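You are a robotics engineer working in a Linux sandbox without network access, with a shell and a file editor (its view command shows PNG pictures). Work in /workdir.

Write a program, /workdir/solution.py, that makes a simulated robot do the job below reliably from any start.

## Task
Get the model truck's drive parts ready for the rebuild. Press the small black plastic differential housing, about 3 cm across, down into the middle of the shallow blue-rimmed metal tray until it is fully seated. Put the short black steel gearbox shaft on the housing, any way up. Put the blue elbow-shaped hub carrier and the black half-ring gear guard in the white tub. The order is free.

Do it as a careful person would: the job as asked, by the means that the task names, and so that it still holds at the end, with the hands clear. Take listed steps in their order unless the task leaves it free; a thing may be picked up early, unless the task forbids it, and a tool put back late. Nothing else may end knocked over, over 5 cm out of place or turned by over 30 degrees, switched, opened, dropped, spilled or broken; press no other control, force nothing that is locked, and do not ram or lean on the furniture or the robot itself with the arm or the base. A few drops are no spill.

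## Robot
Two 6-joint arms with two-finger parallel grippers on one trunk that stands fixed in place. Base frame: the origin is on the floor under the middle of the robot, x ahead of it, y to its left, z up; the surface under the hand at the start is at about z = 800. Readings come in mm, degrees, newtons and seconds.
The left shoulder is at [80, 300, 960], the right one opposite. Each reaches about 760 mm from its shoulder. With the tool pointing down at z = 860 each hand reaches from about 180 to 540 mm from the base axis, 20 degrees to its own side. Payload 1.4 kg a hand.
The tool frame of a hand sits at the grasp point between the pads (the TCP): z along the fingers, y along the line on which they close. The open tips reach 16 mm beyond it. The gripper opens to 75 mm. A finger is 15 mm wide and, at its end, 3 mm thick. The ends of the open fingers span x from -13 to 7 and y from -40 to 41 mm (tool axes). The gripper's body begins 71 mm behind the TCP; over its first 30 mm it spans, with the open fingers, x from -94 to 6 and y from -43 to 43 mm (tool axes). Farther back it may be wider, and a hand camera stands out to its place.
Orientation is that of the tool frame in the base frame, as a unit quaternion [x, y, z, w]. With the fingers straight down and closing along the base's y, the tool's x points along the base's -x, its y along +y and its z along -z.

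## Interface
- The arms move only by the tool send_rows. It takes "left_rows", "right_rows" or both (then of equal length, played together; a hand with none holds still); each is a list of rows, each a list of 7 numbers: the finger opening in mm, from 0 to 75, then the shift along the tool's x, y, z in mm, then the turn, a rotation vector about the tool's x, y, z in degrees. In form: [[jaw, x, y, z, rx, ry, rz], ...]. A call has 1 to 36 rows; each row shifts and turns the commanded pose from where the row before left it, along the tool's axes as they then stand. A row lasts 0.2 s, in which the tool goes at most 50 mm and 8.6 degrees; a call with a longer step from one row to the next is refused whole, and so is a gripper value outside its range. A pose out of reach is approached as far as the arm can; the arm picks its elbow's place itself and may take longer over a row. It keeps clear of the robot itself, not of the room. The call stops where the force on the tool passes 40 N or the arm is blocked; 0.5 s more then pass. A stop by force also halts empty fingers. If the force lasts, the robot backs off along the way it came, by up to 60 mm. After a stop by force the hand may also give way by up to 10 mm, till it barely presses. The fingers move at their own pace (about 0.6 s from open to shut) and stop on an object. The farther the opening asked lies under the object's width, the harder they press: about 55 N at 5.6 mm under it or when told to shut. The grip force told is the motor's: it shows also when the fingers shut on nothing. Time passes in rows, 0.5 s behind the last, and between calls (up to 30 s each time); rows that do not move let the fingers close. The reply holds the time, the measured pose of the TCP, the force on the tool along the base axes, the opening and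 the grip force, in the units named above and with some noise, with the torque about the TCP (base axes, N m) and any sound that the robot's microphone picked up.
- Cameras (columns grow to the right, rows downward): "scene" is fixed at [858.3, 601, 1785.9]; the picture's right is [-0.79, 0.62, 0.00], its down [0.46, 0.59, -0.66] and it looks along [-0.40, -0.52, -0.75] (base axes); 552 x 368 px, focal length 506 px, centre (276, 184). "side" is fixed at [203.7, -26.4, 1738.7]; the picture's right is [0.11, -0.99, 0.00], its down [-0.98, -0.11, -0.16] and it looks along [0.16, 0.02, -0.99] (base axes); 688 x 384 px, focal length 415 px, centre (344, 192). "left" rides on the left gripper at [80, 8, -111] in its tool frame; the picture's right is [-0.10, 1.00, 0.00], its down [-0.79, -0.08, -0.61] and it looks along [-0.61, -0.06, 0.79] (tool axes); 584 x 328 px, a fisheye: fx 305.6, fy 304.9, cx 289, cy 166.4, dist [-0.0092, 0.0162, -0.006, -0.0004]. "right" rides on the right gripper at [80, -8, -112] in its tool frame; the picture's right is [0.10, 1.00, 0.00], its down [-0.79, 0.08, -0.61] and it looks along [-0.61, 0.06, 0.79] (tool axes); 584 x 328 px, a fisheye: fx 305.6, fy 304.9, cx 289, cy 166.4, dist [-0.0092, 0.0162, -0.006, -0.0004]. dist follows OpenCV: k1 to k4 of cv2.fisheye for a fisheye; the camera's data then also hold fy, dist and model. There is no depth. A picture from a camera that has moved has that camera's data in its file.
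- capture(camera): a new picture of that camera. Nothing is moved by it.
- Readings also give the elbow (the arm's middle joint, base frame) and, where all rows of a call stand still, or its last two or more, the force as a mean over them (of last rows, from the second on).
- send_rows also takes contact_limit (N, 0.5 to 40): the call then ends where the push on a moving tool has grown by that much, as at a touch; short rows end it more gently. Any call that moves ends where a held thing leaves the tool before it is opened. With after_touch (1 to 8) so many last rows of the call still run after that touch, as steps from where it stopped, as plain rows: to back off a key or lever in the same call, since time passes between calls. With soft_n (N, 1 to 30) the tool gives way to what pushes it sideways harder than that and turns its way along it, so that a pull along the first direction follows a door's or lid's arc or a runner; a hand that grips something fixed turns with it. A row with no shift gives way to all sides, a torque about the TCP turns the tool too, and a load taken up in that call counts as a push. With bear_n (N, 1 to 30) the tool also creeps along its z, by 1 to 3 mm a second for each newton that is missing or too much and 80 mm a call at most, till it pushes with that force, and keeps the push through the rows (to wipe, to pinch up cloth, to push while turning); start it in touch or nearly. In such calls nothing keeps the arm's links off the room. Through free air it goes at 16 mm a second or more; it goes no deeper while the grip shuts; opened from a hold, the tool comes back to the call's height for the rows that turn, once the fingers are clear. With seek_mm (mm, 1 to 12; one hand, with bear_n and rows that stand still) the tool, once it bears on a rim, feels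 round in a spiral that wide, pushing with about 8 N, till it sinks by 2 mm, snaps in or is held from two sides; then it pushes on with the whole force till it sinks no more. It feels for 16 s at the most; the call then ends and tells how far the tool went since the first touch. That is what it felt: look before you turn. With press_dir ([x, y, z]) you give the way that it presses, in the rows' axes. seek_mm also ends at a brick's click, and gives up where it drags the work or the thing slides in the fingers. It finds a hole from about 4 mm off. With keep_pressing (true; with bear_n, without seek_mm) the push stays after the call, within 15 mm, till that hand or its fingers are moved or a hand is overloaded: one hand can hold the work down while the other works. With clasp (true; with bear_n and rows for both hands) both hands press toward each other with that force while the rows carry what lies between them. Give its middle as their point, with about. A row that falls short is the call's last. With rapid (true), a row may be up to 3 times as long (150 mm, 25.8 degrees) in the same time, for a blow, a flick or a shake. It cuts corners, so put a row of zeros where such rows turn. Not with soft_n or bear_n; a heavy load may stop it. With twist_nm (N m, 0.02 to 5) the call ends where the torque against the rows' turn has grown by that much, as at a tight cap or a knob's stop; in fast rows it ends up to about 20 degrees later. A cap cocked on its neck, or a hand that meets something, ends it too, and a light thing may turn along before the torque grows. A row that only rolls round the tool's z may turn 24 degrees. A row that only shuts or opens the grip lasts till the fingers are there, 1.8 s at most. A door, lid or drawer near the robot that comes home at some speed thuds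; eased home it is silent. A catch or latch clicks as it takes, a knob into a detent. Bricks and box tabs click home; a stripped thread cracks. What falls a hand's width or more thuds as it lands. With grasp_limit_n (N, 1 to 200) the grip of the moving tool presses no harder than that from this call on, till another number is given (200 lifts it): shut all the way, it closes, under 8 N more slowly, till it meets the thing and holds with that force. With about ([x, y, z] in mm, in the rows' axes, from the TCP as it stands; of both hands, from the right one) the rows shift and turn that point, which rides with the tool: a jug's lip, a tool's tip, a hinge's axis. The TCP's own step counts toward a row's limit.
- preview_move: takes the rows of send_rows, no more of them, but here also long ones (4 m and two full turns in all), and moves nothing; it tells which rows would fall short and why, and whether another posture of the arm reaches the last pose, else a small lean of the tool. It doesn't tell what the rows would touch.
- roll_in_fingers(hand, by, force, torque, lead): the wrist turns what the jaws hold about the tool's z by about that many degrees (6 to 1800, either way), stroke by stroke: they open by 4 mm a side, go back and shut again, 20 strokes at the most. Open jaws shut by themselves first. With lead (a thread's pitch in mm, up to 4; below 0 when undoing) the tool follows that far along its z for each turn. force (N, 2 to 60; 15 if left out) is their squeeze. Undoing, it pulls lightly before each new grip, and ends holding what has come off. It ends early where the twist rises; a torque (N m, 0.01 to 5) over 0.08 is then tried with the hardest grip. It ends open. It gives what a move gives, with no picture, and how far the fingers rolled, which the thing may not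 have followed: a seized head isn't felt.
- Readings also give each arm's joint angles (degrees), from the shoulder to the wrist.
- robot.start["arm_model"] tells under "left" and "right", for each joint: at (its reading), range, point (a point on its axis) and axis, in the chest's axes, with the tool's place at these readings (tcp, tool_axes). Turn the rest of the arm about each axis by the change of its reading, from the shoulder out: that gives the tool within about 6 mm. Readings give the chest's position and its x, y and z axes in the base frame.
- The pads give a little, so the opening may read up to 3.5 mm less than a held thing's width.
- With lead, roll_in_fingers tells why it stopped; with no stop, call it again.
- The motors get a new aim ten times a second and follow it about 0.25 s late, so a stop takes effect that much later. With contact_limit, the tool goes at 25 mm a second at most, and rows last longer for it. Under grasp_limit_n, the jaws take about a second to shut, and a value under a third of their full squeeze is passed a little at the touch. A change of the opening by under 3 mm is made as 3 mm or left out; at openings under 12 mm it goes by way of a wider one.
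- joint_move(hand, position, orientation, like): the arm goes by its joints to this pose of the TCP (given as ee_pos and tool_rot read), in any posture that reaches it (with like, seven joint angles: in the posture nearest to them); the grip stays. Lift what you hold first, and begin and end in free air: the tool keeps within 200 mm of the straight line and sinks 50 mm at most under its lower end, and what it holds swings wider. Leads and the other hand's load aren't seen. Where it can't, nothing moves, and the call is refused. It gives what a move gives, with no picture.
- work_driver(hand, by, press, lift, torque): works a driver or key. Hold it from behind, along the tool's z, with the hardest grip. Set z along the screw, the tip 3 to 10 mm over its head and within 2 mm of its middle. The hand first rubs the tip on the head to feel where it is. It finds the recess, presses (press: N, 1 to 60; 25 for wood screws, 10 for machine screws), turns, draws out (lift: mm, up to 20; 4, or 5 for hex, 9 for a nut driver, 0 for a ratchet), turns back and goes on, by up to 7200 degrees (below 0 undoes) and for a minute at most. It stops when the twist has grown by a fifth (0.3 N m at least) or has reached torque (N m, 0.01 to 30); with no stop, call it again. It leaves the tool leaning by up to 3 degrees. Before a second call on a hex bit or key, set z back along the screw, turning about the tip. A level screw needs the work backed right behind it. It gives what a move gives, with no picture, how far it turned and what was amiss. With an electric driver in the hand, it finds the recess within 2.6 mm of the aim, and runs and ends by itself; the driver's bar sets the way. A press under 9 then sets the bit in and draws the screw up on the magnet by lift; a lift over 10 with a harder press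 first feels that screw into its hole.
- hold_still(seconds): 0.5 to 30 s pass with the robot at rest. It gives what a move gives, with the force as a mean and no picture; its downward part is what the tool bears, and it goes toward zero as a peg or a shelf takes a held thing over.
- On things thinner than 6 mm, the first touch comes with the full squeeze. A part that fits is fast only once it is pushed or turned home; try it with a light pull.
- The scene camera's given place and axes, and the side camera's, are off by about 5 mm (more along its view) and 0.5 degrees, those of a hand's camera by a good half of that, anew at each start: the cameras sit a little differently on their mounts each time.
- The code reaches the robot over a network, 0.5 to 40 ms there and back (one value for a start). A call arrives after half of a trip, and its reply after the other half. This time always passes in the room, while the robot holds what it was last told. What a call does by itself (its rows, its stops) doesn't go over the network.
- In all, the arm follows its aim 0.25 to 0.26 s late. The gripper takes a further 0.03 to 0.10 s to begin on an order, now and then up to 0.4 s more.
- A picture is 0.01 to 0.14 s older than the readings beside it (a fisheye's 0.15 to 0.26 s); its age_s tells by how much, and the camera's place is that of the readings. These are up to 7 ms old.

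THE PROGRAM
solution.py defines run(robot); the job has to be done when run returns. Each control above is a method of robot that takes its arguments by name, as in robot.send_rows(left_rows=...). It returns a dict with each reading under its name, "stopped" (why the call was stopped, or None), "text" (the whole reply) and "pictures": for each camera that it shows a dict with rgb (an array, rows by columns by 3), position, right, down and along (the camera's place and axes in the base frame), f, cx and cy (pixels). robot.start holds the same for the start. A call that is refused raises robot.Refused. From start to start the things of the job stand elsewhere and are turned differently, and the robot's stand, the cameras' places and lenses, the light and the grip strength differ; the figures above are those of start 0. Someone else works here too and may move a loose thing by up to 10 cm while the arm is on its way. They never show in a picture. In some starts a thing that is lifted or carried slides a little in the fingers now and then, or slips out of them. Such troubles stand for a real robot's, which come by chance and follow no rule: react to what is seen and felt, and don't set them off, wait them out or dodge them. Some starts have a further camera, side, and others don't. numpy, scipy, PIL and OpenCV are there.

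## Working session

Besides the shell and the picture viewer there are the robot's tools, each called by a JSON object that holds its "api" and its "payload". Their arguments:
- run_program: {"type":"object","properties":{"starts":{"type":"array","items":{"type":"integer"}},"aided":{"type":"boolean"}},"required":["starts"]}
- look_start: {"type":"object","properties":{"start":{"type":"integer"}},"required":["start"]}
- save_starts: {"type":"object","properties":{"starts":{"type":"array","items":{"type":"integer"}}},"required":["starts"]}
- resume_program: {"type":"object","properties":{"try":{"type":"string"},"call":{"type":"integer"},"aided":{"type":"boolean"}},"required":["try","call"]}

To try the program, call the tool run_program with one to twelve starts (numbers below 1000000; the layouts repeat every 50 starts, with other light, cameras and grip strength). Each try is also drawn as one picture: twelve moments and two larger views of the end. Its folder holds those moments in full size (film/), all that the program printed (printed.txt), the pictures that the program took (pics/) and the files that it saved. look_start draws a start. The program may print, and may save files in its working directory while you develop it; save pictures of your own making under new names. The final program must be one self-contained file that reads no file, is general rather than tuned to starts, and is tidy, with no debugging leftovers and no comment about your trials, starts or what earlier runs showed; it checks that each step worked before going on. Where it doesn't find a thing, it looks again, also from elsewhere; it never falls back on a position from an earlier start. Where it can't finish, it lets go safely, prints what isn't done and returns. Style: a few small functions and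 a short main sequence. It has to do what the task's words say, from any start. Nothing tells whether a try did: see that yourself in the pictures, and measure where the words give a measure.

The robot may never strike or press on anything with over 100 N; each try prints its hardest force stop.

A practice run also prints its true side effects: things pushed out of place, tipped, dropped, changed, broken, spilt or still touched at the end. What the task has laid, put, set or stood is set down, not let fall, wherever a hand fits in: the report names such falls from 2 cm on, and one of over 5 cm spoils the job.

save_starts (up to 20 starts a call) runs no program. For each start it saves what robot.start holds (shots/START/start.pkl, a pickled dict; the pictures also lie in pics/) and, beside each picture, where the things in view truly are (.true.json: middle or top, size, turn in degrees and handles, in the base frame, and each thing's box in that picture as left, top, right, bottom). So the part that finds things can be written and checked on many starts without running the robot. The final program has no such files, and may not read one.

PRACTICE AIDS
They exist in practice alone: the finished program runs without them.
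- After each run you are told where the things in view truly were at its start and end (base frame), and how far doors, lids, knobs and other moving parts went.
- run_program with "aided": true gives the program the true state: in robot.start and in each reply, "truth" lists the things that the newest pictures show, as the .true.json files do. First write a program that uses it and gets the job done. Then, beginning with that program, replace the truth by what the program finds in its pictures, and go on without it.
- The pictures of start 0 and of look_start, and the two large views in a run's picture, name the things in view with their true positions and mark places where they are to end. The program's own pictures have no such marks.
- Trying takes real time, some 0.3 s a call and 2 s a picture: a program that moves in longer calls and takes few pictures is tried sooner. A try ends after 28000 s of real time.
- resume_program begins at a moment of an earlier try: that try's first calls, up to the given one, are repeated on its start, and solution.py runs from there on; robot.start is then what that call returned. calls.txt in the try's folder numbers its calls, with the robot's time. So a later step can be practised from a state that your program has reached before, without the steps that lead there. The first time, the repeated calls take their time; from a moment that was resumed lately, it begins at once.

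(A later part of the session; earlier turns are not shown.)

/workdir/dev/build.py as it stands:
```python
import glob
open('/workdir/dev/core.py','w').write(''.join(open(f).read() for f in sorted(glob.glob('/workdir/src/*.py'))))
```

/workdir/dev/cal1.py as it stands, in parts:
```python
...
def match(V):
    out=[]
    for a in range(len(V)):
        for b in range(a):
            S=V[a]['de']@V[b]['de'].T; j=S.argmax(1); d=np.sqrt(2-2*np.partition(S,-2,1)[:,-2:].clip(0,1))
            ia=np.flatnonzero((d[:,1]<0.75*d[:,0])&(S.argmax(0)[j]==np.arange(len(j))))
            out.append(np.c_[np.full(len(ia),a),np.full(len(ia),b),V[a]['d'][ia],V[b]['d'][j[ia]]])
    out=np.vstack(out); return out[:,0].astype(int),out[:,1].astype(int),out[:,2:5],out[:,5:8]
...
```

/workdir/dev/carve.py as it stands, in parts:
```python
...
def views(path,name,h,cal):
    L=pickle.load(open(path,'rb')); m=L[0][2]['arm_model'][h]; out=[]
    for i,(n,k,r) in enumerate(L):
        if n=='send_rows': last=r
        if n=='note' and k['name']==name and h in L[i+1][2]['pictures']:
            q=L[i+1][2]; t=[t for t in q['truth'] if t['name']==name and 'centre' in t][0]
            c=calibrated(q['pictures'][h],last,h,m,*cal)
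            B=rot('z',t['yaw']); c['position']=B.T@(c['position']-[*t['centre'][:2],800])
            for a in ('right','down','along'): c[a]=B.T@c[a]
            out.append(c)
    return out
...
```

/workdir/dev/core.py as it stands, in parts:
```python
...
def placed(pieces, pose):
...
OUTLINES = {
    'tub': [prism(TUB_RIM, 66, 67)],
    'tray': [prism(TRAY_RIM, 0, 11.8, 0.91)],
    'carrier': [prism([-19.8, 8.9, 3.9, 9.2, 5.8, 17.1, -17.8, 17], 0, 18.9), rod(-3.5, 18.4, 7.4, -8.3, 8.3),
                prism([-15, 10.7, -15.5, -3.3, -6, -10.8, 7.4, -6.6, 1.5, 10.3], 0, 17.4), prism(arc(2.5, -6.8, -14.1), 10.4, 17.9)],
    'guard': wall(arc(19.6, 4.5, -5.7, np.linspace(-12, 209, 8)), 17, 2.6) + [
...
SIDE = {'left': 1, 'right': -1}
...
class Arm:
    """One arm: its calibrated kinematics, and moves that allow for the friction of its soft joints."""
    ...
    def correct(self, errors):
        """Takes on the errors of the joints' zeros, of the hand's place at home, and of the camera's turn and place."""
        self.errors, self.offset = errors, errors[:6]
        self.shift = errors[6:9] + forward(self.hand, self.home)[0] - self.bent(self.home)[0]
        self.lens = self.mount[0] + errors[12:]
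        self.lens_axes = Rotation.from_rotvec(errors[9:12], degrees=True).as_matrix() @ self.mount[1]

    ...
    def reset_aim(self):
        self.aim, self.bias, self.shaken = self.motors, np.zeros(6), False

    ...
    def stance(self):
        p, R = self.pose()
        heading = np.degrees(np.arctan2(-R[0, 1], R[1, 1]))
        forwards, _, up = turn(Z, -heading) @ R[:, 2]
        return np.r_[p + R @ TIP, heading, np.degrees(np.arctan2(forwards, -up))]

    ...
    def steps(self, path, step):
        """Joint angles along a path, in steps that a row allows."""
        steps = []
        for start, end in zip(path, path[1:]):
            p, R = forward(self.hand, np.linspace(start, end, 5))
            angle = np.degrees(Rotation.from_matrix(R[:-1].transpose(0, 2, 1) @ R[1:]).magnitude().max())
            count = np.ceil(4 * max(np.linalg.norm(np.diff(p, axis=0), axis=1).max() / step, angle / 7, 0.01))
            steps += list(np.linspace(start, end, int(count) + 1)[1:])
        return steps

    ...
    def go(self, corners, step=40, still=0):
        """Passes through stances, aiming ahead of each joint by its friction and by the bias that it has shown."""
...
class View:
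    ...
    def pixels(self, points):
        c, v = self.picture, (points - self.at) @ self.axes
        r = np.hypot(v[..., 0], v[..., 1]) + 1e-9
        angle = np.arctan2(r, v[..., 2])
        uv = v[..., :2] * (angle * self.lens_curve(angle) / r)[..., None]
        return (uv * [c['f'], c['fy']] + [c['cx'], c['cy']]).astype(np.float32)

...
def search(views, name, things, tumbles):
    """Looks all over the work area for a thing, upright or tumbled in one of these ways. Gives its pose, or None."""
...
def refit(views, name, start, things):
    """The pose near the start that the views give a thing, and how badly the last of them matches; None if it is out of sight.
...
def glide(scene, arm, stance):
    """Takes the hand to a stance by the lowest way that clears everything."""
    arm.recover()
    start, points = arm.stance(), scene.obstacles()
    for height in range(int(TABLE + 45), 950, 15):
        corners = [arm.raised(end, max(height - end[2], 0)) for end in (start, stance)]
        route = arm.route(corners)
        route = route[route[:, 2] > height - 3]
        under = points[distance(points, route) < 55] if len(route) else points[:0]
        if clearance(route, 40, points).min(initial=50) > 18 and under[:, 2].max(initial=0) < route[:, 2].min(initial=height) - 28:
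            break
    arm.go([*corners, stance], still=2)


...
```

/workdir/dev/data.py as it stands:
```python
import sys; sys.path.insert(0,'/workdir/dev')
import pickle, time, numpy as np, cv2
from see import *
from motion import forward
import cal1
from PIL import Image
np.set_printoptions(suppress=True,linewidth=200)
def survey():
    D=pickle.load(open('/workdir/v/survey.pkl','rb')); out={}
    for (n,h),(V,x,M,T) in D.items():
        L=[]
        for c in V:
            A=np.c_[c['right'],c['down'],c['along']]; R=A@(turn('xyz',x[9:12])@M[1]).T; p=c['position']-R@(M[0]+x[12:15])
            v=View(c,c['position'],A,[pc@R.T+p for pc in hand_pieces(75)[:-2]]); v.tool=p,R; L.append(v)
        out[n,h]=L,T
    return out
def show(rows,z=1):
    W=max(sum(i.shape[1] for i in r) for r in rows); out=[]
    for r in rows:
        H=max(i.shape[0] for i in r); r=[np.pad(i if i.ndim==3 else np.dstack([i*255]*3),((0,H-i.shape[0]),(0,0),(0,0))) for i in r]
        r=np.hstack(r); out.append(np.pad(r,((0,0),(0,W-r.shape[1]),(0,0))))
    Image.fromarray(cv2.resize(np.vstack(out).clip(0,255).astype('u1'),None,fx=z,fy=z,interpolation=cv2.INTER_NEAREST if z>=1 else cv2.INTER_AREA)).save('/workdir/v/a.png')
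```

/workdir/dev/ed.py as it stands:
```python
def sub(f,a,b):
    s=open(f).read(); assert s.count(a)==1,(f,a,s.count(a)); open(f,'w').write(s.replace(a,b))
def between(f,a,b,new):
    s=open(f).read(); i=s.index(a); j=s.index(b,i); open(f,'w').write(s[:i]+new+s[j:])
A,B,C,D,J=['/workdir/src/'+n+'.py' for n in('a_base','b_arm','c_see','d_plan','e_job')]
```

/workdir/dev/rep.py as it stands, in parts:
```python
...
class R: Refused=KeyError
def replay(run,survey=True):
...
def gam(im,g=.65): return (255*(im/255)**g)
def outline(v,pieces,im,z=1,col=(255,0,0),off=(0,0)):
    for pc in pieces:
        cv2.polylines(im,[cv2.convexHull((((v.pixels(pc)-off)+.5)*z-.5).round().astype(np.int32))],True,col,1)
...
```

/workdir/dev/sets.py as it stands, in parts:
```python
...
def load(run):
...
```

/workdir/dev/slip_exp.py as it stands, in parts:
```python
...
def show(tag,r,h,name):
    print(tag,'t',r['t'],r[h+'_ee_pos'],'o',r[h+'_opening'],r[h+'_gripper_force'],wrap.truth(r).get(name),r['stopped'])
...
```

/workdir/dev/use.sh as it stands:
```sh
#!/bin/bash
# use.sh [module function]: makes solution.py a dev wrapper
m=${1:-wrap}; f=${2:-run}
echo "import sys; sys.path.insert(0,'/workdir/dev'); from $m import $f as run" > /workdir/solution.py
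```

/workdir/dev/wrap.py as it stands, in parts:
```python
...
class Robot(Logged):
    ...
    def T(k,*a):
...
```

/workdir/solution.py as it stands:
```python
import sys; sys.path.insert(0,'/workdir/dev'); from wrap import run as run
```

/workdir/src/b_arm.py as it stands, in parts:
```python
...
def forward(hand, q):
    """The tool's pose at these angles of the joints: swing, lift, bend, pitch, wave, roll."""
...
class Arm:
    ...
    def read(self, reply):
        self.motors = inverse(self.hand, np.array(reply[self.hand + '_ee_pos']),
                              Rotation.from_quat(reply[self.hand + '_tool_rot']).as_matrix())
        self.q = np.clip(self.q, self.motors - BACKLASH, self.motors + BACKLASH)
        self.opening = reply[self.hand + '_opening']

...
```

```bash
cd /workdir; cat > dev/brief.py <<'E'
import sys,glob,re
for d in sorted(sum([glob.glob(f'/workdir/runs/{a}*') for a in sys.argv[1:]],[])):
    out=d.split('/')[-1]+':'
    for l in open(d+'/trace.txt'):
        l=re.sub(r'\s+',' ',l).strip().replace('[ ','[').replace(' ]',']').replace('. ',' ').replace('.]',']'); m=re.match(r'(c\d+) p\d+ (.*)',l)
        if not m:
            if l.startswith('calls'): out+=' t'+l.split()[5].split('.')[0]
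            elif l.startswith('!'):
                if 'held thing left' not in l: out+=' <'+l[:70]+'>'
            elif 'is in its place' not in l: out+=' <'+l[:120]+'>'
            continue
        c,l=m.groups(); w=l.split()
        if w[0]=='refit' and float(w[3])>.45: out+=f' BAD({c} {w[1]} {w[3]})'
        elif w[0]=='PLAN':
            t=re.search(r'\] (\d+) (\w+) \[(.*)\]',l)
            if not t: out+=' RESCUE'
        elif w[0]=='gripped': out+=' | '+w[1]
        elif w[0]=='placed': out+='>'+w[1]
        elif w[0]=='pressed': out+=' P'+w[1]
        elif w[0]=='released':
            v=[float(x) for x in re.search(r'\[(.*)\]',l)[1].split()]; out+=' '+w[1][0]
            if w[1] in('housing','shaft'): out+='(%.1f,%.1f,%.0f)'%tuple(v[:3]) if abs(v[0])+abs(v[1])<60 else '-'
        elif w[0]=='shaft': out+=' seat'+w[2]
        elif w[:2]==['in','tub']: out+=' %.0f'%float(w[3]) if float(w[3])<150 else ''
    print(out)
E
python dev/brief.py 046; for s in 78 52 59 34; do echo == $s; awk '/PLAN housing/{p=1} /PLAN shaft/{p=0} p' runs/046_start$s/trace.txt | sed 's/  */ /g' | cut -c1-110 | tail -14; done
```

```text
046_start25: | b47>b89 g | b68>b38 g | b109 <the tub is not where it was> <the tub is not where it was> <the tub is not where it was>>b35 c | b115>b36 P8 h(-2.2,-0.6,2) | b107>b37 s(5.1,-0.2,10) seat0.32 t429
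046_start26: | b32>b74 g | b63>b56 c | b90>b39 P8 h(-1.0,1.7,2) | b90>b32 s(3.9,0.4,11) seat0.48 t346
046_start29: | b70>b32 g | b87>b63 c | b109>b43 P12 h(1.0,0.3,2) | b83>b69 s- | b88>b50 s(5.1,-0.6,10) seat0.34 t405
046_start32: | b45>b42 g | b70>b42 c | b84>b40 P15 h(0.8,0.5,2) | b65>b44 s(3.8,2.6,13) seat0.32 t351
046_start34: | b50>b85 g | b70>b51 g | b120>b55 c | b83>b35 P12 h(-3.2,0.2,2) | b100>b34 s(7.8,0.0,10) seat0.40 t444
046_start36: | b36>b79 g | b39>b46 c | b115>b45 P13 h(0.0,0.0,2) | b93>b35 s(3.3,1.0,11) seat0.37 t379
046_start38: | b40>b90 g | b57>b71 c | b126 <left arm: the housing has slipped out> | b124>b43 P8 h(1.9,2.5,2) | b100>b38 s(0.0,-0.7,13) BAD(c194 tray 0.58) seat0.28 t405
046_start39: | b54>b70 g | b83>b48 g 95 | b124>b63 c | b108>b38 P10 h(1.0,0.0,2) | b47>b78 s- | b76>b36 s(4.1,-1.4,10) seat0.30 t443
046_start52: | b71>b39 g | b97>b46 c BAD(c108 housing 1.31) <the housing is not where it was> | b36>b73 P8 h(-1.3,-3.4,2) | b61>b40 s(4.9,4.4,13) seat0.18 t383
046_start59: | b46>b68 g | b108 <right arm: the carrier has shifted in the fingers> <right arm: the carrier has slipped out> | b102>b47 c | b101>b31 P8 h(-2.5,-1.6,2) | b83>b42 s(3.8,0.6,11) seat0.44 t394
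046_start78: | b33>b109 g | b80>b40 g | b93>b39 c | b115>b38 P10 h(-4.5,-2.1,2) | b38>b87 s- | b91>b41 s(3.6,0.0,11) seat0.49 t439
046_start85: | b33>b65 g <the guard is not where it was> | b67>b43 g | b92>b37 c | b82 <right arm: the housing has shifted in the fingers> <right arm: the housing has slipped out> | b49>b31 P7 h(-1.8,1.3,2) | b76>b39 s(4.3,0.8,11) seat0.34 t475
== 78
c131 p44 gripped b115 14.7 [-0.6 1.9] [-0.5 -0.4 -1. 1.6] tilt 4
c133 p45 lifted 14.1 [-0.7 1.3 -5.9 0.7] tilt 14
c133 p45 PLAN housing 4.0 left [ 3.4 1.5 6.4 0. 14.7] 40 tray [ 0. 0. 2. 260.]
c136 p46 refit tray s 0.12 err [-1.1 -0. -0.2 0.6] tilt 0
c138 p47 refit tray s 0.12 err [-1.2 0.1 -0.4 1. ] tilt 0
c140 p48 refit tray s 0.12 err [-0.7 0.2 -0.6 0.8] tilt 0
c142 p49 refit tray s 0.12 err [-0.4 0.2 -0.8 0.8] tilt 0
c143 p49 land [ 0.6 -1.4 1. ]
c145 p49 land [0.3 0.1 1.5]
c145 p49 placed b38 14.1 [-0. -0.3 -3.6 0.2] tilt 15
c147 p49 pressed 10 [-0.5, 1.4, 8.5]
c150 p49 released housing rel [ -4.5 -2.1 2. -97. ] tilt 0.0
c156 p51 refit tray s 0.12 err [-0.7 -0.1 -0.8 0.1] tilt 0
c156 p51 refit housing s 0.22 err [-1.8 0.7 -0.8 4.3] tilt 0
== 52
c124 p45 land [-1.2 -0.2 0.1]
c126 p45 gripped b36 14.1 [0.3 1.6] [ 0.6 -1.9 -1.7 0.4] tilt 7
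c128 p46 lifted 13.6 [ 2. -0.4 -8.5 -5.7] tilt 17
c128 p46 PLAN housing 3.0 right [ 4.3 1.5 6.1 0. 14.3] 40 tray [ 0. 0. 2. 270.]
c131 p47 refit tray s 0.12 err [-1.4 -0.4 -0. 0.5] tilt 0
c133 p48 refit tray s 0.12 err [-1.7 -0.2 -0.2 -0.2] tilt 0
c135 p49 refit tray s 0.13 err [-1.5 0.1 -0.7 -0.8] tilt 0
c137 p50 refit tray s 0.12 err [-1.4 0.3 -0.9 -0.9] tilt 0
c138 p50 land [0.8 0.1 1.3]
c138 p50 placed b73 13.6 [ 3.1 0.3 -5.5 -5. ] tilt 17
c140 p50 pressed 8 [-0.8, 0.2, 10.5]
c143 p50 released housing rel [ -1.3 -3.4 2. -93. ] tilt 0.0
c149 p52 refit tray s 0.12 err [-0. -0.1 -0.9 -0.1] tilt 0
c149 p52 refit housing s 0.24 err [-1.7 0.8 -0.9 3. ] tilt 0
== 59
c133 p46 gripped b101 15.1 [0.4 1. ] [ 0.2 -0.9 0.6 3.7] tilt 1
c135 p47 lifted 13.6 [-0.3 -0.2 -6.6 -0.1] tilt 14
c135 p47 PLAN housing 3.0 left [ 4.4 1.5 5.5 0. 15.1] 34 tray [ 0. 0. 2. 280.]
c138 p48 refit tray s 0.12 err [ 1.4 -1.1 0. 0.3] tilt 0
c140 p49 refit tray s 0.12 err [ 1.7 -0.8 -0.2 0.2] tilt 0
c142 p50 refit tray s 0.12 err [ 2. -1. -0.5 -0.3] tilt 0
c144 p51 refit tray s 0.12 err [ 2.2 -1.2 -0.6 -0.1] tilt 0
c145 p51 land [ 3.2 -0.7 6.6]
c147 p51 land [ 0.6 -0.3 2. ]
c147 p51 placed b31 13.9 [-3.2 0.3 -4.4 0.1] tilt 14
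c149 p51 pressed 8 [4.4, -1.7, 9.7]
c152 p51 released housing rel [ -2.5 -1.6 2. -78. ] tilt 0.0
c158 p53 refit tray s 0.15 err [ 1.3 -1.2 -0.6 -0.8] tilt 0
c158 p53 refit housing s 0.35 err [ 0.1 -1.1 -0.6 4.8] tilt 0
== 34
c139 p46 refit tray s 0.12 err [-0.3 2. 0.1 -0.4] tilt 0
c141 p47 refit tray s 0.12 err [-0.3 2. 0.1 -0.4] tilt 0
c143 p48 refit tray s 0.11 err [-0.4 2. 0.2 -0.5] tilt 0
c145 p49 refit tray s 0.12 err [-0.3 1.9 0.1 -0.6] tilt 0
c146 p49 land [-0.7 1.2 -1.7]
c148 p49 land [ 1.2 -0.6 1.8]
c150 p49 land [ 3.2 -2.1 2.7]
c152 p49 land [ 1.9 -0.9 4.5]
c154 p49 land [ 3.2 -3. 4.1]
c154 p49 placed b35 15.0 [-0.9 -1.8 -0.3 1.7] tilt 2
c156 p49 pressed 12 [-2.3, 3.0, 9.7]
c159 p49 released housing rel [ -3.2 0.2 2. -78. ] tilt 0.0
c165 p51 refit tray s 0.11 err [-2.1 1.6 0.1 0.4] tilt 0
c165 p51 refit housing s 0.29 err [-2.7 1.9 0.1 3. ] tilt 0
```

```bash
cd /workdir; awk '/PLAN carrier/{p=1} /PLAN housing/{p=0} p' runs/046_start25/trace.txt | sed 's/  */ /g' | cut -c1-130; echo; grep -B8 -A6 "guard is not" runs/046_start85/trace.txt | sed 's/  */ /g' | cut -c1-130; python - <<'E'
import glob,re,sys,numpy as np
sys.path.insert(0,'dev')
rows=[]
for f in sorted(glob.glob('runs/0[34]*/trace.txt')):
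    if f<'runs/035': continue
    L=open(f).read().split('\n')
    for i,l in enumerate(L):
        if 'pressed' in l and 'released housing' in L[i+1] and 'placed' in L[i-1]:
            m=re.search(r'placed b(\d+) (\S+) \[(.*)\] tilt (\d+)',L[i-1]); r=np.array(re.search(r'\[(.*)\]',L[i+1])[1].split(),float)
            if not m: continue
            a=np.radians(r[3]); x,y=np.cos(a)*r[0]+np.sin(a)*r[1],-np.sin(a)*r[0]+np.cos(a)*r[1]
            pl=[k for k in L[:i] if 'PLAN housing' in k][-1]; g=np.array(re.search(r'\[(.*?)\]',pl)[1].split(),float)
            rows.append((float(m[1]),float(m[2]),float(m[4]),x,y,abs(g[3])>90))
a=np.array(rows); print(len(a))
for nm,s in(('flat',a[:,2]<7),('rolled',a[:,2]>=7)):
  for fl in(0,1):
    b=a[s&(a[:,5]==fl)]
    if len(b): print(nm,fl,len(b),'opening',b[:,1].min(),np.median(b[:,1]),b[:,1].max(),'mean',b[:,3:5].mean(0).round(1),'sd',b[:,3:5].std(0).round(1))
print(np.sort(np.hypot(a[:,3],a[:,4])).round(1))
E
```

```text
c96 p33 PLAN carrier 8.8 right [-3. 1. 8. 0. 31.] 34 tub [24. 6. 18. 0.]
c100 p34 refit carrier s 0.13 err [ 0.9 -0.8 -0.2 -0.5] tilt 0
c102 p35 refit carrier s 0.14 err [ 1.4 -0.3 -0.8 -0.5] tilt 0
c104 p35 land [-1. 0.8 0.2]
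c105 p35 gripped b109 30.4 [ 0.1 -0.7] [-0.8 0.5 0.8 3.3] tilt 0
c107 p36 lifted 30.4 [-0.8 0.9 0.3 3.3] tilt 0
c107 p36 PLAN carrier 8.0 right [-2.9 1. 7.3 0. 31. ] 34 tub [24. 6. 18. 0.]
c109 p37 refit tub s 0.29 err [-16.5 -5.4 0. 0. ] tilt 0
the tub is not where it was
c113 p39 search tub 0.19 [573.5 -90.8 800. -0.2] err [2.5 0.2 0. 0. ] tilt 0
c113 p39 PLAN carrier 7.8 right [-2.9 1. 7.3 0. 31. ] 34 tub [24. 6. 18. 0.]
c115 p40 refit tub s 0.27 err [-13. -3.1 -0. 0. ] tilt 0
the tub is not where it was
c119 p42 search tub 0.20 [573.2 -90.5 800. 15.6] err [2.2 0.5 0. 0. ] tilt 0
c119 p42 PLAN carrier 6.2 right [-2.9 1. 7.3 0. 31. ] 34 tub [ 24. -6. 18. 340.]
c121 p43 refit tub s 0.24 err [-10.4 -2.9 -0. 0. ] tilt 0
the tub is not where it was
c125 p45 search tub 0.20 [573.6 -90.3 800. 14.5] err [2.6 0.7 0. 0. ] tilt 0
c125 p45 PLAN carrier 6.5 right [-2.9 1. 7.3 0. 31. ] 34 tub [ 24. -6. 18. 340.]
c127 p46 refit tub s 0.22 err [-1.2 1.1 0. 0. ] tilt 0
c130 p47 refit tub s 0.18 err [0.4 2.5 0. 0. ] tilt 0
c132 p47 land [-0.5 1. 0.5]
c132 p47 placed b35 29.9 [ 1.6 -1.7 -0.5 2.5] tilt 7
c135 p47 released carrier rel [-9.4 27.4 0. 99. ] tilt 20.0
c141 p49 refit tub s 0.26 err [0.7 1.9 0. 0. ] tilt 0
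c141 p49 in tub carrier 987.57336

c67 p26 land [ 6.1 -4.4 8.7]
c69 p26 land [ 4.5 -3.2 8. ]
c70 p26 land [ 4.3 -3.1 7.6]
c71 p26 land [ 4.2 -3.1 7.2]
c71 p26 placed b65 2.4 [ 0.7 1.1 -7.2 -3.3] tilt 0
c73 p26 released guard rel [ 16.2 210.2 0. -154. ] tilt 0.0
c73 p26 PLAN guard 2.2 right [-15.1 -5.7 13. 450. 4. ] 27 tub [ 18. -12. 6. 300.]
c77 p27 refit guard s 0.13 err [-1.4 -0.8 0.2 0.1] tilt 0
the guard is not where it was
c82 p29 search guard 0.08 [439.7 -74. 800. 625. ] err [-0.3 0. 0. 0. ] tilt 0
c82 p29 PLAN guard 3.2 right [-10.5 6.9 13. 410. 4. ] 34 tub [18. 12. 6. 0.]
c85 p30 refit guard s 0.14 err [-0.9 -1.4 0.3 0.5] tilt 0
c87 p31 refit guard s 0.14 err [-1.6 -0.5 1.1 0.7] tilt 0
c89 p31 land [-1.1 0.6 -0.5]
c90 p31 gripped b67 5.6 [-1.2 -0.9] [-0.9 1.8 -1.1 -7.6] tilt 1
53
flat 0 4 opening 14.9 15.05 15.2 mean [-0.6 -1. ] sd [1.  1.3]
flat 1 25 opening 13.2 14.0 14.7 mean [-0.8  0.2] sd [2.2 1.2]
rolled 0 22 opening 12.5 13.5 14.1 mean [ 2.4 -0.8] sd [1.3 1.5]
rolled 1 2 opening 12.2 12.899999999999999 13.6 mean [ 0.1 -0.2] sd [2.1 0.6]
[0.  0.  0.  0.  0.  0.9 1.  1.  1.  1.  1.  1.  1.4 1.4 1.4 1.4 1.4 1.5
 1.9 2.  2.  2.  2.  2.2 2.2 2.2 2.2 2.2 2.2 2.2 2.3 2.3 2.8 2.8 2.8 3.
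 3.  3.  3.1 3.1 3.2 3.2 3.6 3.6 3.6 3.6 4.3 4.5 5.  5.1 5.1 5.4 7.3]
```

```bash
cd /workdir; ls runs/046_start25 runs/046_start25/pics | head -12; cat dev/refits.py | head -40; cat dev/kin.py | grep -n "class Logged" -A25
```

```text
runs/046_start25:
calls.txt
film
film.png
log.pkl
pics
printed.txt
solution.py
trace.txt

runs/046_start25/pics:
000_left.json
from rep import *
def refits(run,pics,size=210,nc=6):
    arms,V,N=replay(run); rows=[[],[]]; things={}; out=[]
    for i,k in N:
        if k['kind']=='survey': things=dict(k['things'])
        if k['kind']!='refit': continue
        name,p,v=k['name'],k['pose'],V[i]
        if i in pics:
            c=np.vstack(placed(OUTLINES[name],p)).mean(0); r=RADIUS[name]*1.25+8
            ev=v.evidence(name,{n:q for n,q in things.items() if n in('tub','tray')})
            a=crop(v,c,r,size); cv2.putText(a,str(i),(2,14),0,.5,(255,0,0))
            out.append(np.vstack([a,crop(v,c,r,size,[(placed(OUTLINES[name],p),(255,0,0))],key=ev[...,0]*ev[...,1]+.5*(1-ev[...,1]))]))
        things[name]=p
    show([out[i:i+nc] for i in range(0,len(out),nc)])
if __name__=='__main__': refits(sys.argv[1],eval(sys.argv[2]),*map(int,sys.argv[3:]))
35:class Logged:
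36-    def __init__(s, robot):
37-        s.r = robot; s.start = robot.start; s.Refused = robot.Refused; s.log = [('start', {}, robot.start)]
38-    def __getattr__(s, n):
39-        f = getattr(s.r, n)
40-        def g(**k):
41-            r = f(**k); s.log.append((n, k, r)); return r
42-        return g
43-    def note(s, **k): s.log.append(('note', k, None))
44-    def save(s): pickle.dump(s.log, open('log.pkl', 'wb'))
45-class Arm:
46-    def __init__(s, robot, h):
47-        s.robot, s.h = robot, h
48-        s.r = robot.start
49-        s.p, s.R = pose(robot.start, h)
50-        s.jaw = 75
51-    @property
52-    def mp(s): return pose(s.r, s.h)[0]
53-    @property
54-    def mR(s): return pose(s.r, s.h)[1]
55-    def yaw(s, p, R):
56-        az = np.degrees(np.arctan2(p[1]-300*SIDE[s.h], p[0]-60))
57-        y = np.degrees(np.arctan2(-R[0,1], R[1,1]))
58-        return az + (y-az+180) % 360 - 180
59-    def sync(s): s.p, s.R = pose(s.r, s.h)
60-    def go(s, p, R=None, jaw=None, step=30, still=0, say=True, **kw):
```

```bash
cd /workdir/dev; cat rep.py; python refits.py 046_start25 "[37,40,43,46,47]" 240 5; ls -t ../v | head -2
```

```text
"""replay a wrap log offline: views (with calibration as in the run), truth at each picture"""
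import sys; sys.path.insert(0,'/workdir/dev')
import build, core, pickle, time
from core import *
from wrap import truth
from data import show
np.set_printoptions(suppress=True,linewidth=220,precision=1)
core.TRACE=lambda *a:None
class R: Refused=KeyError
def replay(run,survey=True):
    L=pickle.load(open(f'/workdir/runs/{run}/log.pkl','rb')); r=R(); r.start=L[0][2]; arms={h:Arm(r,h) for h in SIDE}; V=[]; T=truth(r.start); notes=[]
    cal=[k['errors'] for n,k,_ in L if n=='note' and k['kind']=='cal']
    if cal:
        for a,e in zip(arms.values(),cal[-1]): a.correct(e)
    for n,k,rep in L:
        if n=='send_rows':
            for h,a in arms.items():
                if h+'_rows' in k: a.read(rep)
        if n=='capture' and k['camera'] in SIDE:
            h=k['camera']; T={**T,**truth(rep)}; v=View(arms[h],rep['pictures'][h]); v.T=T; v.stance=arms[h].stance(); v.tool=arms[h].pose(); v.opening=arms[h].opening; V.append(v)
        if n=='note': notes.append((len(V)-1,k))
    return arms,V,notes
def gam(im,g=.65): return (255*(im/255)**g)
def outline(v,pieces,im,z=1,col=(255,0,0),off=(0,0)):
    for pc in pieces:
        cv2.polylines(im,[cv2.convexHull((((v.pixels(pc)-off)+.5)*z-.5).round().astype(np.int32))],True,col,1)
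def crop(v,centre,r=40,size=240,draw=(),key=None):
    c=v.pixels(np.array(centre,float)); h=int(r*305/np.linalg.norm(centre-v.at)); x0,y0=(c-h).astype(int)
    src=gam(v.picture['rgb']).astype('u1') if key is None else (np.dstack([key]*3)*255).astype('u1')
    z=size/(2*h); im=cv2.warpAffine(src,np.array([[z,0,(-x0+.5)*z-.5],[0,z,(-y0+.5)*z-.5]]),(size,size),flags=cv2.INTER_CUBIC)
    for pcs,col in draw: outline(v,pcs,im,z,col,(x0,y0))
    return im
a.png
fellset.pkl
```

```bash
cd /workdir/dev; python - <<'E'
from rep import *
arms,V,N=replay('046_start25')
ims=[]
for i in (37,40,46,47):
    v=V[i]; im=gam(v.picture['rgb']).astype('u1').copy(); outline(v,placed(OUTLINES['tub'],v.T['tub'][:4]),im); ims.append(im); print(i,v.stance)
show([ims[:2],ims[2:]])
E
```

```text
37 [ 526.6 -107.6  904.1   22.4   17.7]
40 [ 529.9 -109.6  908.2   21.9   18.2]
46 [ 510.2 -117.3  907.1   22.    25.3]
47 [572.1 -98.4 900.1 -13.8  33.7]
```

View /workdir/v/a.png

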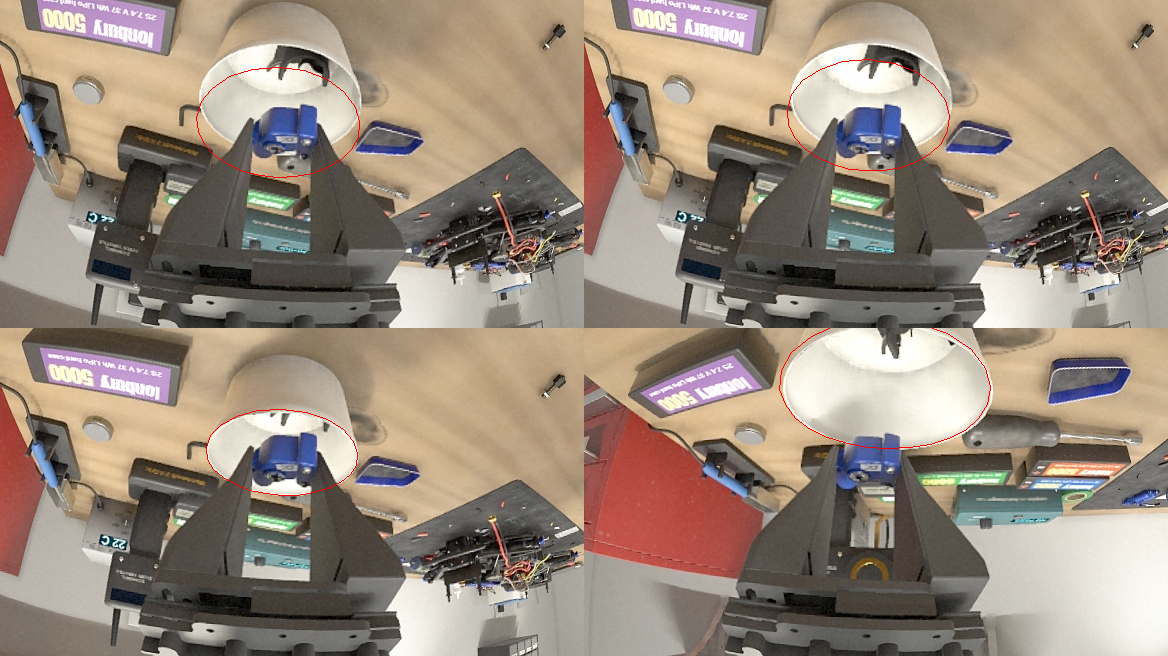

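```bash
cd /workdir/dev; python - <<'E'
from rep import *
import glob
for run in ['046_start25']:
    L=pickle.load(open(f'/workdir/runs/{run}/log.pkl','rb')); r=R(); r.start=L[0][2]; arms={h:Arm(r,h) for h in SIDE}; i=-1; c=0
    for n,k,rep in L[1:]:
        if n=='note': continue
        c+=1
        if n=='send_rows':
            for h,a in arms.items():
                if h+'_rows' in k:
                    a.read(rep); last=(k,rep)
                    if 107<=c<=109 or 125<=c<=127: print(c,rep['t'],len(k[h+'_rows']),a.motors,rep[h+'_joint angles'],rep[h+'_force'],np.array(k[h+'_rows'][-5:]).round(0).tolist())
        if n=='capture':
            i+=1; a=arms[k['camera']]; pic=rep['pictures'][k['camera']]; p,Rr=forward(a.hand,a.motors)
            d=pic['position']-(p+Rr@a.mount[0]); ax=np.transpose([pic[key] for key in ('right','down','along')]); ang=np.degrees(Rotation.from_matrix(ax@(Rr@a.mount[1]).T).magnitude())
            if np.linalg.norm(d)>.8 or ang>.3 or i in(37,46): print('pic',i,c,d,round(ang,2),pic.get('age_s'))
E
```

```text
pic 1 5 [ 1.   0.3 -0. ] 0.07 0.185
pic 4 11 [ 0.7  0.4 -0.3] 0.06 0.19
pic 5 13 [ 1.8 -0.3  0.2] 0.22 0.199
pic 6 15 [ 2.  -1.  -0.1] 0.2 0.198
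pic 7 17 [ 1.7 -0.2 -0.6] 0.13 0.174
pic 8 19 [ 0.7  0.3 -0.8] 0.17 0.183
pic 9 21 [-0.8 -0.6 -0.2] 0.16 0.194
pic 15 34 [ 0.5  0.6 -0.6] 0.15 0.222
pic 17 38 [ 0.3 -0.9 -0.2] 0.18 0.231
pic 18 40 [ 0.6 -0.9 -0.3] 0.18 0.24
pic 21 46 [ 1.1  0.5 -0.3] 0.12 0.249
pic 24 54 [ 0.9  0.5 -0.5] 0.16 0.173
pic 25 56 [ 0.7  0.1 -0.8] 0.09 0.192
pic 26 62 [ 1.1  0.1 -0.6] 0.14 0.187
pic 33 96 [ 0.7 -0.1 -0.8] 0.05 0.167
108 243.4 14 [22.2 34.  22.8 87.4 -1.6 -0.6] [22.2, 56.1, 0.0, 36.5, 73.7, 91.6, -0.6] [6.6, 2.3, 2.1] [[0.0, -14.0, -17.0, 4.0, 1.0, 2.0, 4.0], [0.0, -15.0, -16.0, 4.0, 1.0, 2.0, 4.0], [0.0, 0.0, 0.0, 0.0, 0.0, 0.0, 0.0], [0.0, 0.0, 0.0, 0.0, 0.0, 0.0, 0.0], [0.0, 0.0, 0.0, 0.0, 0.0, 0.0, 0.0]]
pic 37 109 [ 0.2 -0.1 -0.1] 0.14 0.253
126 270.7 6 [21.9 51.8 55.2 65.3 -1.7 -0.5] [21.9, 38.1, 0.0, 69.1, 51.4, 91.8, -0.4] [5.4, 2.6, 0.1] [[0.0, -6.0, -20.0, -3.0, 1.0, -5.0, 3.0], [0.0, -4.0, -13.0, 6.0, 1.0, -3.0, 2.0], [0.0, 0.0, 0.0, 0.0, 0.0, 0.0, 0.0], [0.0, 0.0, 0.0, 0.0, 0.0, 0.0, 0.0], [0.0, 0.0, 0.0, 0.0, 0.0, 0.0, 0.0]]
pic 46 127 [ 0.1  0.2 -0.4] 0.24 0.223
pic 49 141 [ 0.9  0.1 -0.2] 0.13 0.195
pic 50 144 [ 1.7 -0.4 -0.5] 0.16 0.193
pic 51 146 [ 1.8 -0.7 -0. ] 0.22 0.168
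pic 52 148 [ 1.6 -0.3 -0.6] 0.09 0.184
pic 53 150 [ 1.7 -0.6 -0.4] 0.12 0.177
pic 54 154 [ 1.8 -0.8 -0. ] 0.22 0.185
pic 55 157 [ 0.6  0.3 -0.5] 0.13 0.189
```

```bash
cd /workdir/dev; python - <<'E'
from rep import *
arms,V,N=replay('046_start25')
L=pickle.load(open('/workdir/runs/046_start25/log.pkl','rb'))
m=L[0][2]['arm_model']['right']; print([ (j['at'],j['range']) for j in (m['joints'] if 'joints' in m else m)])
print(arms['right'].errors)
for i in (37,38,39,40,43,46,47,48,49):
    v=V[i]; out=[]
    for n in('tub','tray','shaft'):
        T={k:p[:4] for k,p in v.T.items() if k in('tub','tray','shaft')}
        p,b=refit([v],n,T[n],T)
        if b is not None:
            c=lambda q:v.pixels(np.vstack(placed(OUTLINES[n],q)).mean(0)); out.append(f'{n} {c(p)-c(T[n])} {b:.2f}')
    print(i,v.hand,v.q,*out)
E
```

```text
Traceback (most recent call last):
  File "<stdin>", line 4, in <module>
TypeError: string indices must be integers, not 'str'
```

```bash
cd /workdir/dev; python - <<'E'
from rep import *
arms,V,N=replay('046_start25')
L=pickle.load(open('/workdir/runs/046_start25/log.pkl','rb'))
m=L[0][2]['arm_model']['right']; print({k:v for k,v in m.items() if k in('at','range')} or m)
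print(arms['right'].errors)
for i in (37,38,39,40,43,46,47,48,49):
    v=V[i]; out=[]
    for n in('tub','tray','shaft'):
        T={k:p[:4] for k,p in v.T.items() if k in('tub','tray','shaft')}
        p,b=refit([v],n,T[n],T)
        if b is not None:
            c=lambda q:v.pixels(np.vstack(placed(OUTLINES[n],q)).mean(0)); out.append(f'{n} {c(p)-c(T[n])} {b:.2f}')
    print(i,v.hand,v.q,*out)
E
```

```text
{'at': [0.18, 26.67, 0.0, 93.36, 60.45, 90.36, -0.21], 'range': [[-148.0, 173.0], [-88.0, 118.0], [0.0, 0.0], [2.0, 175.0], [-88.0, 88.0], [2.0, 178.0], [-118.0, 118.0]]}
[-0.   0.3  0.4 -5.1  1.7  0.5  2.7 -0.4  2.1 -0.4 -0.4  0.   1.2  2.7 -6.1]
37 right [22.3 34.  22.8 87.4 -1.6 -0.6] tub [  3.9 -17.1] 0.40 tray [ -0.8 -19.2] 0.19 shaft [ 1.7 -0.8] 1.06
38 right [18.7 54.7 61.1 70.7 -1.9 -0.2] tub [-10.3  16.1] 0.35 tray [ 0.5 12.4] 0.19 shaft [-1.1 11.7] 0.17
39 right [25.8 48.1 47.2 76.5 -1.3 -0.8] tub [-1.6  1.9] 0.28 tray [ 0.5 -0.1] 0.37 shaft [ 1.  -1.6] 0.13
40 right [22.1 33.4 20.9 88.3 -2.1 -0.3] tub [  4.9 -13. ] 0.37 tray [  2.4 -14.6] 0.17 shaft [  0.8 -12.4] 0.21
43 right [22.  33.6 21.6 87.7 -1.9 -0.5] tub [  3.2 -10.1] 0.36 tray [  2.1 -11.1] 0.15 shaft [  2.2 -10.9] 0.14
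46 right [22.  51.8 55.2 65.3 -1.7 -0.5] tub [ 1.7 -0.2] 0.41 tray [ 1.1 -0.1] 0.11 shaft [ 1.5 -1.4] 0.15
47 right [ 25.4  36.8  32.3  71.1 -22.5  33.6] tub [ 4.2 -0.2] 0.20 tray [1.1 0.3] 0.11
48 right [22.3 35.2 25.5 85.8 -1.6 -0.6] tub [1.7 2.7] 0.29 tray [0.4 1.6] 0.21 shaft [0.4 0.9] 0.14
49 left [-36.2  45.8  46.   57.8  -4.1  -1. ] tub [-1.2 -0.5] 0.24 tray [-0.6 -1.3] 0.11
```

```bash
cd /workdir/dev; python - <<'E'
from rep import *
L=pickle.load(open('/workdir/runs/046_start25/log.pkl','rb')); t=0; c=0; i=-1
for n,k,rep in L[1:]:
    if n=='note': continue
    c+=1
    if n=='send_rows':
        h='left' if 'left_rows' in k else 'right'; rows=np.array(k[h+'_rows'])
        if 106<=c<=141: print(c,h[0],'dt %.1f'%(rep['t']-t),'rows',len(rows),'nominal %.1f'%(len(rows)*.2+.5),'zero',int((np.abs(rows[:,1:]).max(1)<1e-6).sum()),rep[h+'_joint angles'][1:5], [l[:100] for l in rep['text'].split('\n') if not l.startswith(('t:','left','right','chest')) and l.strip()][:1])
        t=rep['t']
    else:
        i+=1
        if 106<=c<=141: print('   pic',i,list(rep.keys()) if i==37 else '')
E
sed -n 105,112p ../runs/046_start25/calls.txt | cut -c1-200
```

```text
106 r dt 1.5 rows 5 nominal 1.5 zero 1 [17.7, 0.0, 120.9, 12.8] []
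   pic 36 
108 r dt 6.7 rows 14 nominal 3.3 zero 3 [56.1, 0.0, 36.5, 73.7] []
   pic 37 ['stopped', 'text', 'taken', 'truth', 'pictures']
110 r dt 2.0 rows 7 nominal 1.9 zero 3 [35.2, 0.0, 75.0, 56.8] []
   pic 38 
112 r dt 2.0 rows 7 nominal 1.9 zero 3 [42.0, 0.0, 60.8, 62.8] []
   pic 39 
114 r dt 5.4 rows 6 nominal 1.7 zero 3 [56.5, 0.0, 34.7, 74.5] []
   pic 40 
116 r dt 2.0 rows 7 nominal 1.9 zero 3 [34.9, 0.0, 75.8, 56.9] []
   pic 41 
118 r dt 2.0 rows 7 nominal 1.9 zero 4 [42.2, 0.0, 60.2, 62.8] []
   pic 42 
120 r dt 5.0 rows 6 nominal 1.7 zero 3 [56.5, 0.0, 35.2, 74.0] []
   pic 43 
122 r dt 2.0 rows 7 nominal 1.9 zero 3 [35.7, 0.0, 73.8, 57.0] []
   pic 44 
124 r dt 2.0 rows 7 nominal 1.9 zero 3 [42.5, 0.0, 59.6, 63.4] []
   pic 45 
126 r dt 4.9 rows 6 nominal 1.7 zero 4 [38.1, 0.0, 69.1, 51.4] []
   pic 46 
128 r dt 3.0 rows 12 nominal 2.9 zero 4 [51.3, 0.0, 44.8, 60.0] []
129 r dt 1.3 rows 4 nominal 1.3 zero 1 [52.9, 0.0, 46.6, 57.0] []
   pic 47 
131 r dt 2.5 rows 9 nominal 2.3 zero 0 [59.9, 0.0, 48.2, 46.8] []
132 r dt 3.1 rows 13 nominal 3.1 zero 1 [60.8, 0.0, 49.0, 45.0] []
133 r dt 1.3 rows 3 nominal 1.1 zero 3 [60.9, 0.0, 48.8, 45.0] []
134 r dt 2.3 rows 9 nominal 2.3 zero 0 [58.8, 0.0, 48.6, 47.3] []
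135 r dt 1.9 rows 6 nominal 1.7 zero 0 [52.0, 0.0, 48.2, 54.7] []
136 r dt 3.0 rows 12 nominal 2.9 zero 3 [55.3, 0.0, 37.0, 73.5] []
137 r dt 1.3 rows 3 nominal 1.1 zero 3 [54.7, 0.0, 39.5, 71.8] []
   pic 48 
139 r dt 3.7 rows 16 nominal 3.7 zero 3 [6.9, 0.0, 105.1, 71.9] []
140 l dt 5.0 rows 22 nominal 4.9 zero 3 [44.3, 0.0, 59.6, 44.1] []
   pic 49 
105 235.2 s send_rows
106 236.7 s send_rows
107 236.7 s capture
108 243.4 s send_rows
109 243.4 s capture
110 245.4 s send_rows
111 245.4 s capture
112 247.4 s send_rows
```

```bash
cd /workdir; cat > dev/exp_lag.py <<'E'
import pickle,time,numpy as np,cv2,sys
def run(robot):
    sys.stdout=open('trace.txt','w',buffering=1)
    L=[x for x in pickle.load(open('/workdir/runs/046_start25/log.pkl','rb'))[1:] if x[0]!='note']
    for c in (108,110,112,114):
        r=robot.send_rows(**L[c-1][1]); P=[]
        for i in range(5):
            P.append(robot.capture(camera='right')['pictures']['right']); time.sleep(.25)
        g=[p['rgb'][:110,60:520].mean(2).astype('f4') for p in P]
        print(c,r['right_joint angles'])
        for p,a in zip(P,g): print('  ',p['age_s'],np.round(cv2.phaseCorrelate(g[-1],a)[0],1),np.round(np.array(p['position'])-P[-1]['position'],1),round(np.degrees(np.linalg.norm(np.array(p['along'])-P[-1]['along'])),2))
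E
dev/use.sh exp_lag run
```

```text
(no output)
```

{"api": "resume_program", "payload": {"try": "046_start25", "call": 106, "aided": true}}

```text
start 25: the program ran to its end; ended at 251 s after 24 calls; force stops 0; side effects: hub carrier is still touched; picture: runs/047_start25/film.png
truly, at the start (base frame, mm): differential housing middle [352.0, 171.0, 806.0], turned 137.0 degrees; blue parts tray top [615.0, 69.0, 802.0], turned 102.0 degrees; gearbox shaft middle [403.0, 101.0, 805.0], turned 76.0 degrees; blue hub carrier middle [358.0, -42.0, 808.0], turned 56.0 degrees; screw tub middle [571.0, -91.0, 834.0], turned -109.0 degrees; gear guard middle [621.0, 195.0, 810.0], turned 175.0 degrees; swollen battery pack middle [575.0, -250.0, 815.0], turned -85.0 degrees; wire offcut middle [580.0, 315.0, 804.0], turned -90.0 degrees; front right wheel hub middle [567.0, 459.0, 854.0], turned to 0.0 degrees (shut 0.0, open 360.0); outer pack socket middle [626.0, 358.0, 806.0], turned -16.0 degrees; black battery lead middle [643.0, 436.0, 852.0]; red battery lead middle [649.0, 434.0, 853.0]; slanted shim middle [675.0, 410.0, 804.0], turned -108.0 degrees; wide wedge shim middle [681.0, 393.0, 804.0], turned -90.0 degrees; open tin of tip tinner middle [695.0, -265.0, 805.0], turned -90.0 degrees; wire offcut middle [562.0, 561.0, 804.0], turned -90.0 degrees
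truly, at the end (base frame, mm): differential housing middle [352.0, 171.0, 806.0], turned 137.0 degrees; blue parts tray top [615.0, 69.0, 802.0], turned 102.0 degrees; gearbox shaft middle [403.0, 101.0, 805.0], turned 76.0 degrees; blue hub carrier middle [529.0, -111.0, 900.0], turned 25.0 degrees; screw tub middle [571.0, -91.0, 834.0], turned -109.0 degrees; gear guard middle [564.0, -77.0, 814.0], turned 99.0 degrees; swollen battery pack middle [575.0, -250.0, 815.0], turned -85.0 degrees; hex key middle [685.0, -110.0, 802.0], turned -80.0 degrees; steering wheel middle [741.0, -125.0, 952.0], turned to -0.0 degrees (shut -35.0, open 35.0); blue parts tray middle [613.0, 66.0, 806.0], turned 122.0 degrees; open tin of tip tinner middle [695.0, -265.0, 805.0], turned -90.0 degrees; throttle trigger middle [780.0, -126.0, 900.0], slid to -0.0 (shut 0.0, open 12.0); radio transmitter middle [780.0, -154.0, 916.0], turned -90.0 degrees; clip-on transmitter battery middle [780.0, -129.0, 838.0], turned -90.0 degrees; transmitter power switch middle [780.0, -121.0, 989.0], slid to 0.0 (shut 0.0, open 8.0); nut driver middle [700.0, 80.0, 815.0], turned 86.0 degrees
truly, parts that move: front right wheel hub turns from 0 (shut) to 360 (open) degrees: 0 at the start, 0 to 0 on the way, 0 at the end; steering wheel turns from -35 (shut) to 35 (open) degrees: -0 at the start, -0 to -0 on the way, -0 at the end; transmitter power switch slides from 0 (shut) to 8 (open) mm: 0 at the start, 0 to 0 on the way, 0 at the end; throttle trigger slides from 0 (shut) to 12 (open) mm: -0 at the start, -0 to -0 on the way, -0 at the end; front outer door latch turns from 0 (shut) to 90 (open) degrees: 0 at the start, 0 to 0 on the way, 0 at the end
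```

```bash
cd /workdir; cat runs/047*/trace.txt
```

```text
108 [22.1, 56.2, 0.0, 36.5, 73.8, 91.6, -0.7]
   0.224 [  2.4 -27.9] [0.7 0.1 1.1] 0.33
   0.248 [  0.8 -11.5] [0.  0.  0.1] 0.01
   0.251 [-0.   0.1] [0. 0. 0.] 0.01
   0.232 [ 0. -0.] [0. 0. 0.] 0.0
   0.236 [0. 0.] [0. 0. 0.] 0.0
110 [18.6, 35.0, 0.0, 74.8, 56.8, 91.8, -0.3]
   0.239 [0.2 0.2] [ 0.   0.  -0.1] 0.04
   0.233 [-0.1  0.1] [ 0.   0.  -0.1] 0.02
   0.237 [-0.   0.1] [0. 0. 0.] 0.01
   0.241 [-0.1  0. ] [0. 0. 0.] 0.01
   0.244 [0. 0.] [0. 0. 0.] 0.0
112 [26.0, 41.7, 0.0, 61.2, 62.4, 91.5, -0.9]
   0.238 [-0.   0.1] [-0.1 -0.1  0. ] 0.01
   0.242 [0. 0.] [ 0.  -0.1  0. ] 0.01
   0.245 [0. 0.] [ 0.  -0.1  0. ] 0.0
   0.249 [0. 0.] [0. 0. 0.] 0.0
   0.23 [0. 0.] [0. 0. 0.] 0.0
114 [22.0, 57.4, 0.0, 34.3, 74.8, 92.0, -0.5]
   0.223 [  1.5 -22.1] [0.7 0.3 1.2] 0.48
   0.227 [  0.8 -12.5] [0.1 0.1 0.1] 0.05
   0.23 [-0. -0.] [0.1 0.  0. ] 0.01
   0.244 [-0. -0.] [0.1 0.  0. ] 0.0
   0.238 [0. 0.] [0. 0. 0.] 0.0
```

```bash
cd /workdir; python - <<'E'
import sys; sys.path.insert(0,'dev')
from ed import *
sub(B,"""            count = np.ceil(4 * max(np.linalg.norm(np.diff(p, axis=0), axis=1).max() / step, angle / 7, 0.01))
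""","""            shift = np.linalg.norm(np.diff(p, axis=0), axis=1).max()
            count = np.ceil(max(4 * shift / step, 4 * angle / 7, np.abs(end - start)[1:4].max() / 7, 0.01))
""")
sub(J,"arm.go([*corners, stance], still=2)","arm.go([*corners, stance], still=4)")
E
python dev/build.py; cat > dev/exp_lag.py <<'E'
import pickle,time,numpy as np,cv2,sys,core
from core import *
def run(robot):
    sys.stdout=open('trace.txt','w',buffering=1); core.TRACE=lambda *a:None
    L=pickle.load(open('/workdir/runs/046_start25/log.pkl','rb'))
    class R: start=L[0][2]; send_rows=robot.send_rows; capture=robot.capture
    arm=Arm(R,'right'); arm.correct([k['errors'] for n,k,_ in L if n=='note' and k['kind']=='cal'][-1][1]); arm.read(robot.start); arm.reset_aim(); arm.jaw=0.
    arm.go(arm.stance()+[0,0,60,0,0])
    for s in [(526.6,-107.6,904,22,18),(480,-140,905,19,25),(530,-109,908,22,18),(350,-50,905,22,25),(530,-109,908,22,18),(330,-230,967,30,0),(230,-100,957,50,-5),(300,10,937,15,5),(420,40,937,-10,20),(500,-40,937,40,20),(480,-160,947,90,10),(380,-130,917,130,5)]:
        arm.go(np.array(s,float),still=4); P=[]
        for i in range(2):
            P.append(robot.capture(camera='right')['pictures']['right']); time.sleep(.7)
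        g=[p['rgb'][:110,60:520].mean(2).astype('f4') for p in P]
        print(arm.q.round(),np.round(cv2.phaseCorrelate(g[-1],g[0])[0],1))
E
```

```text
(no output)
```

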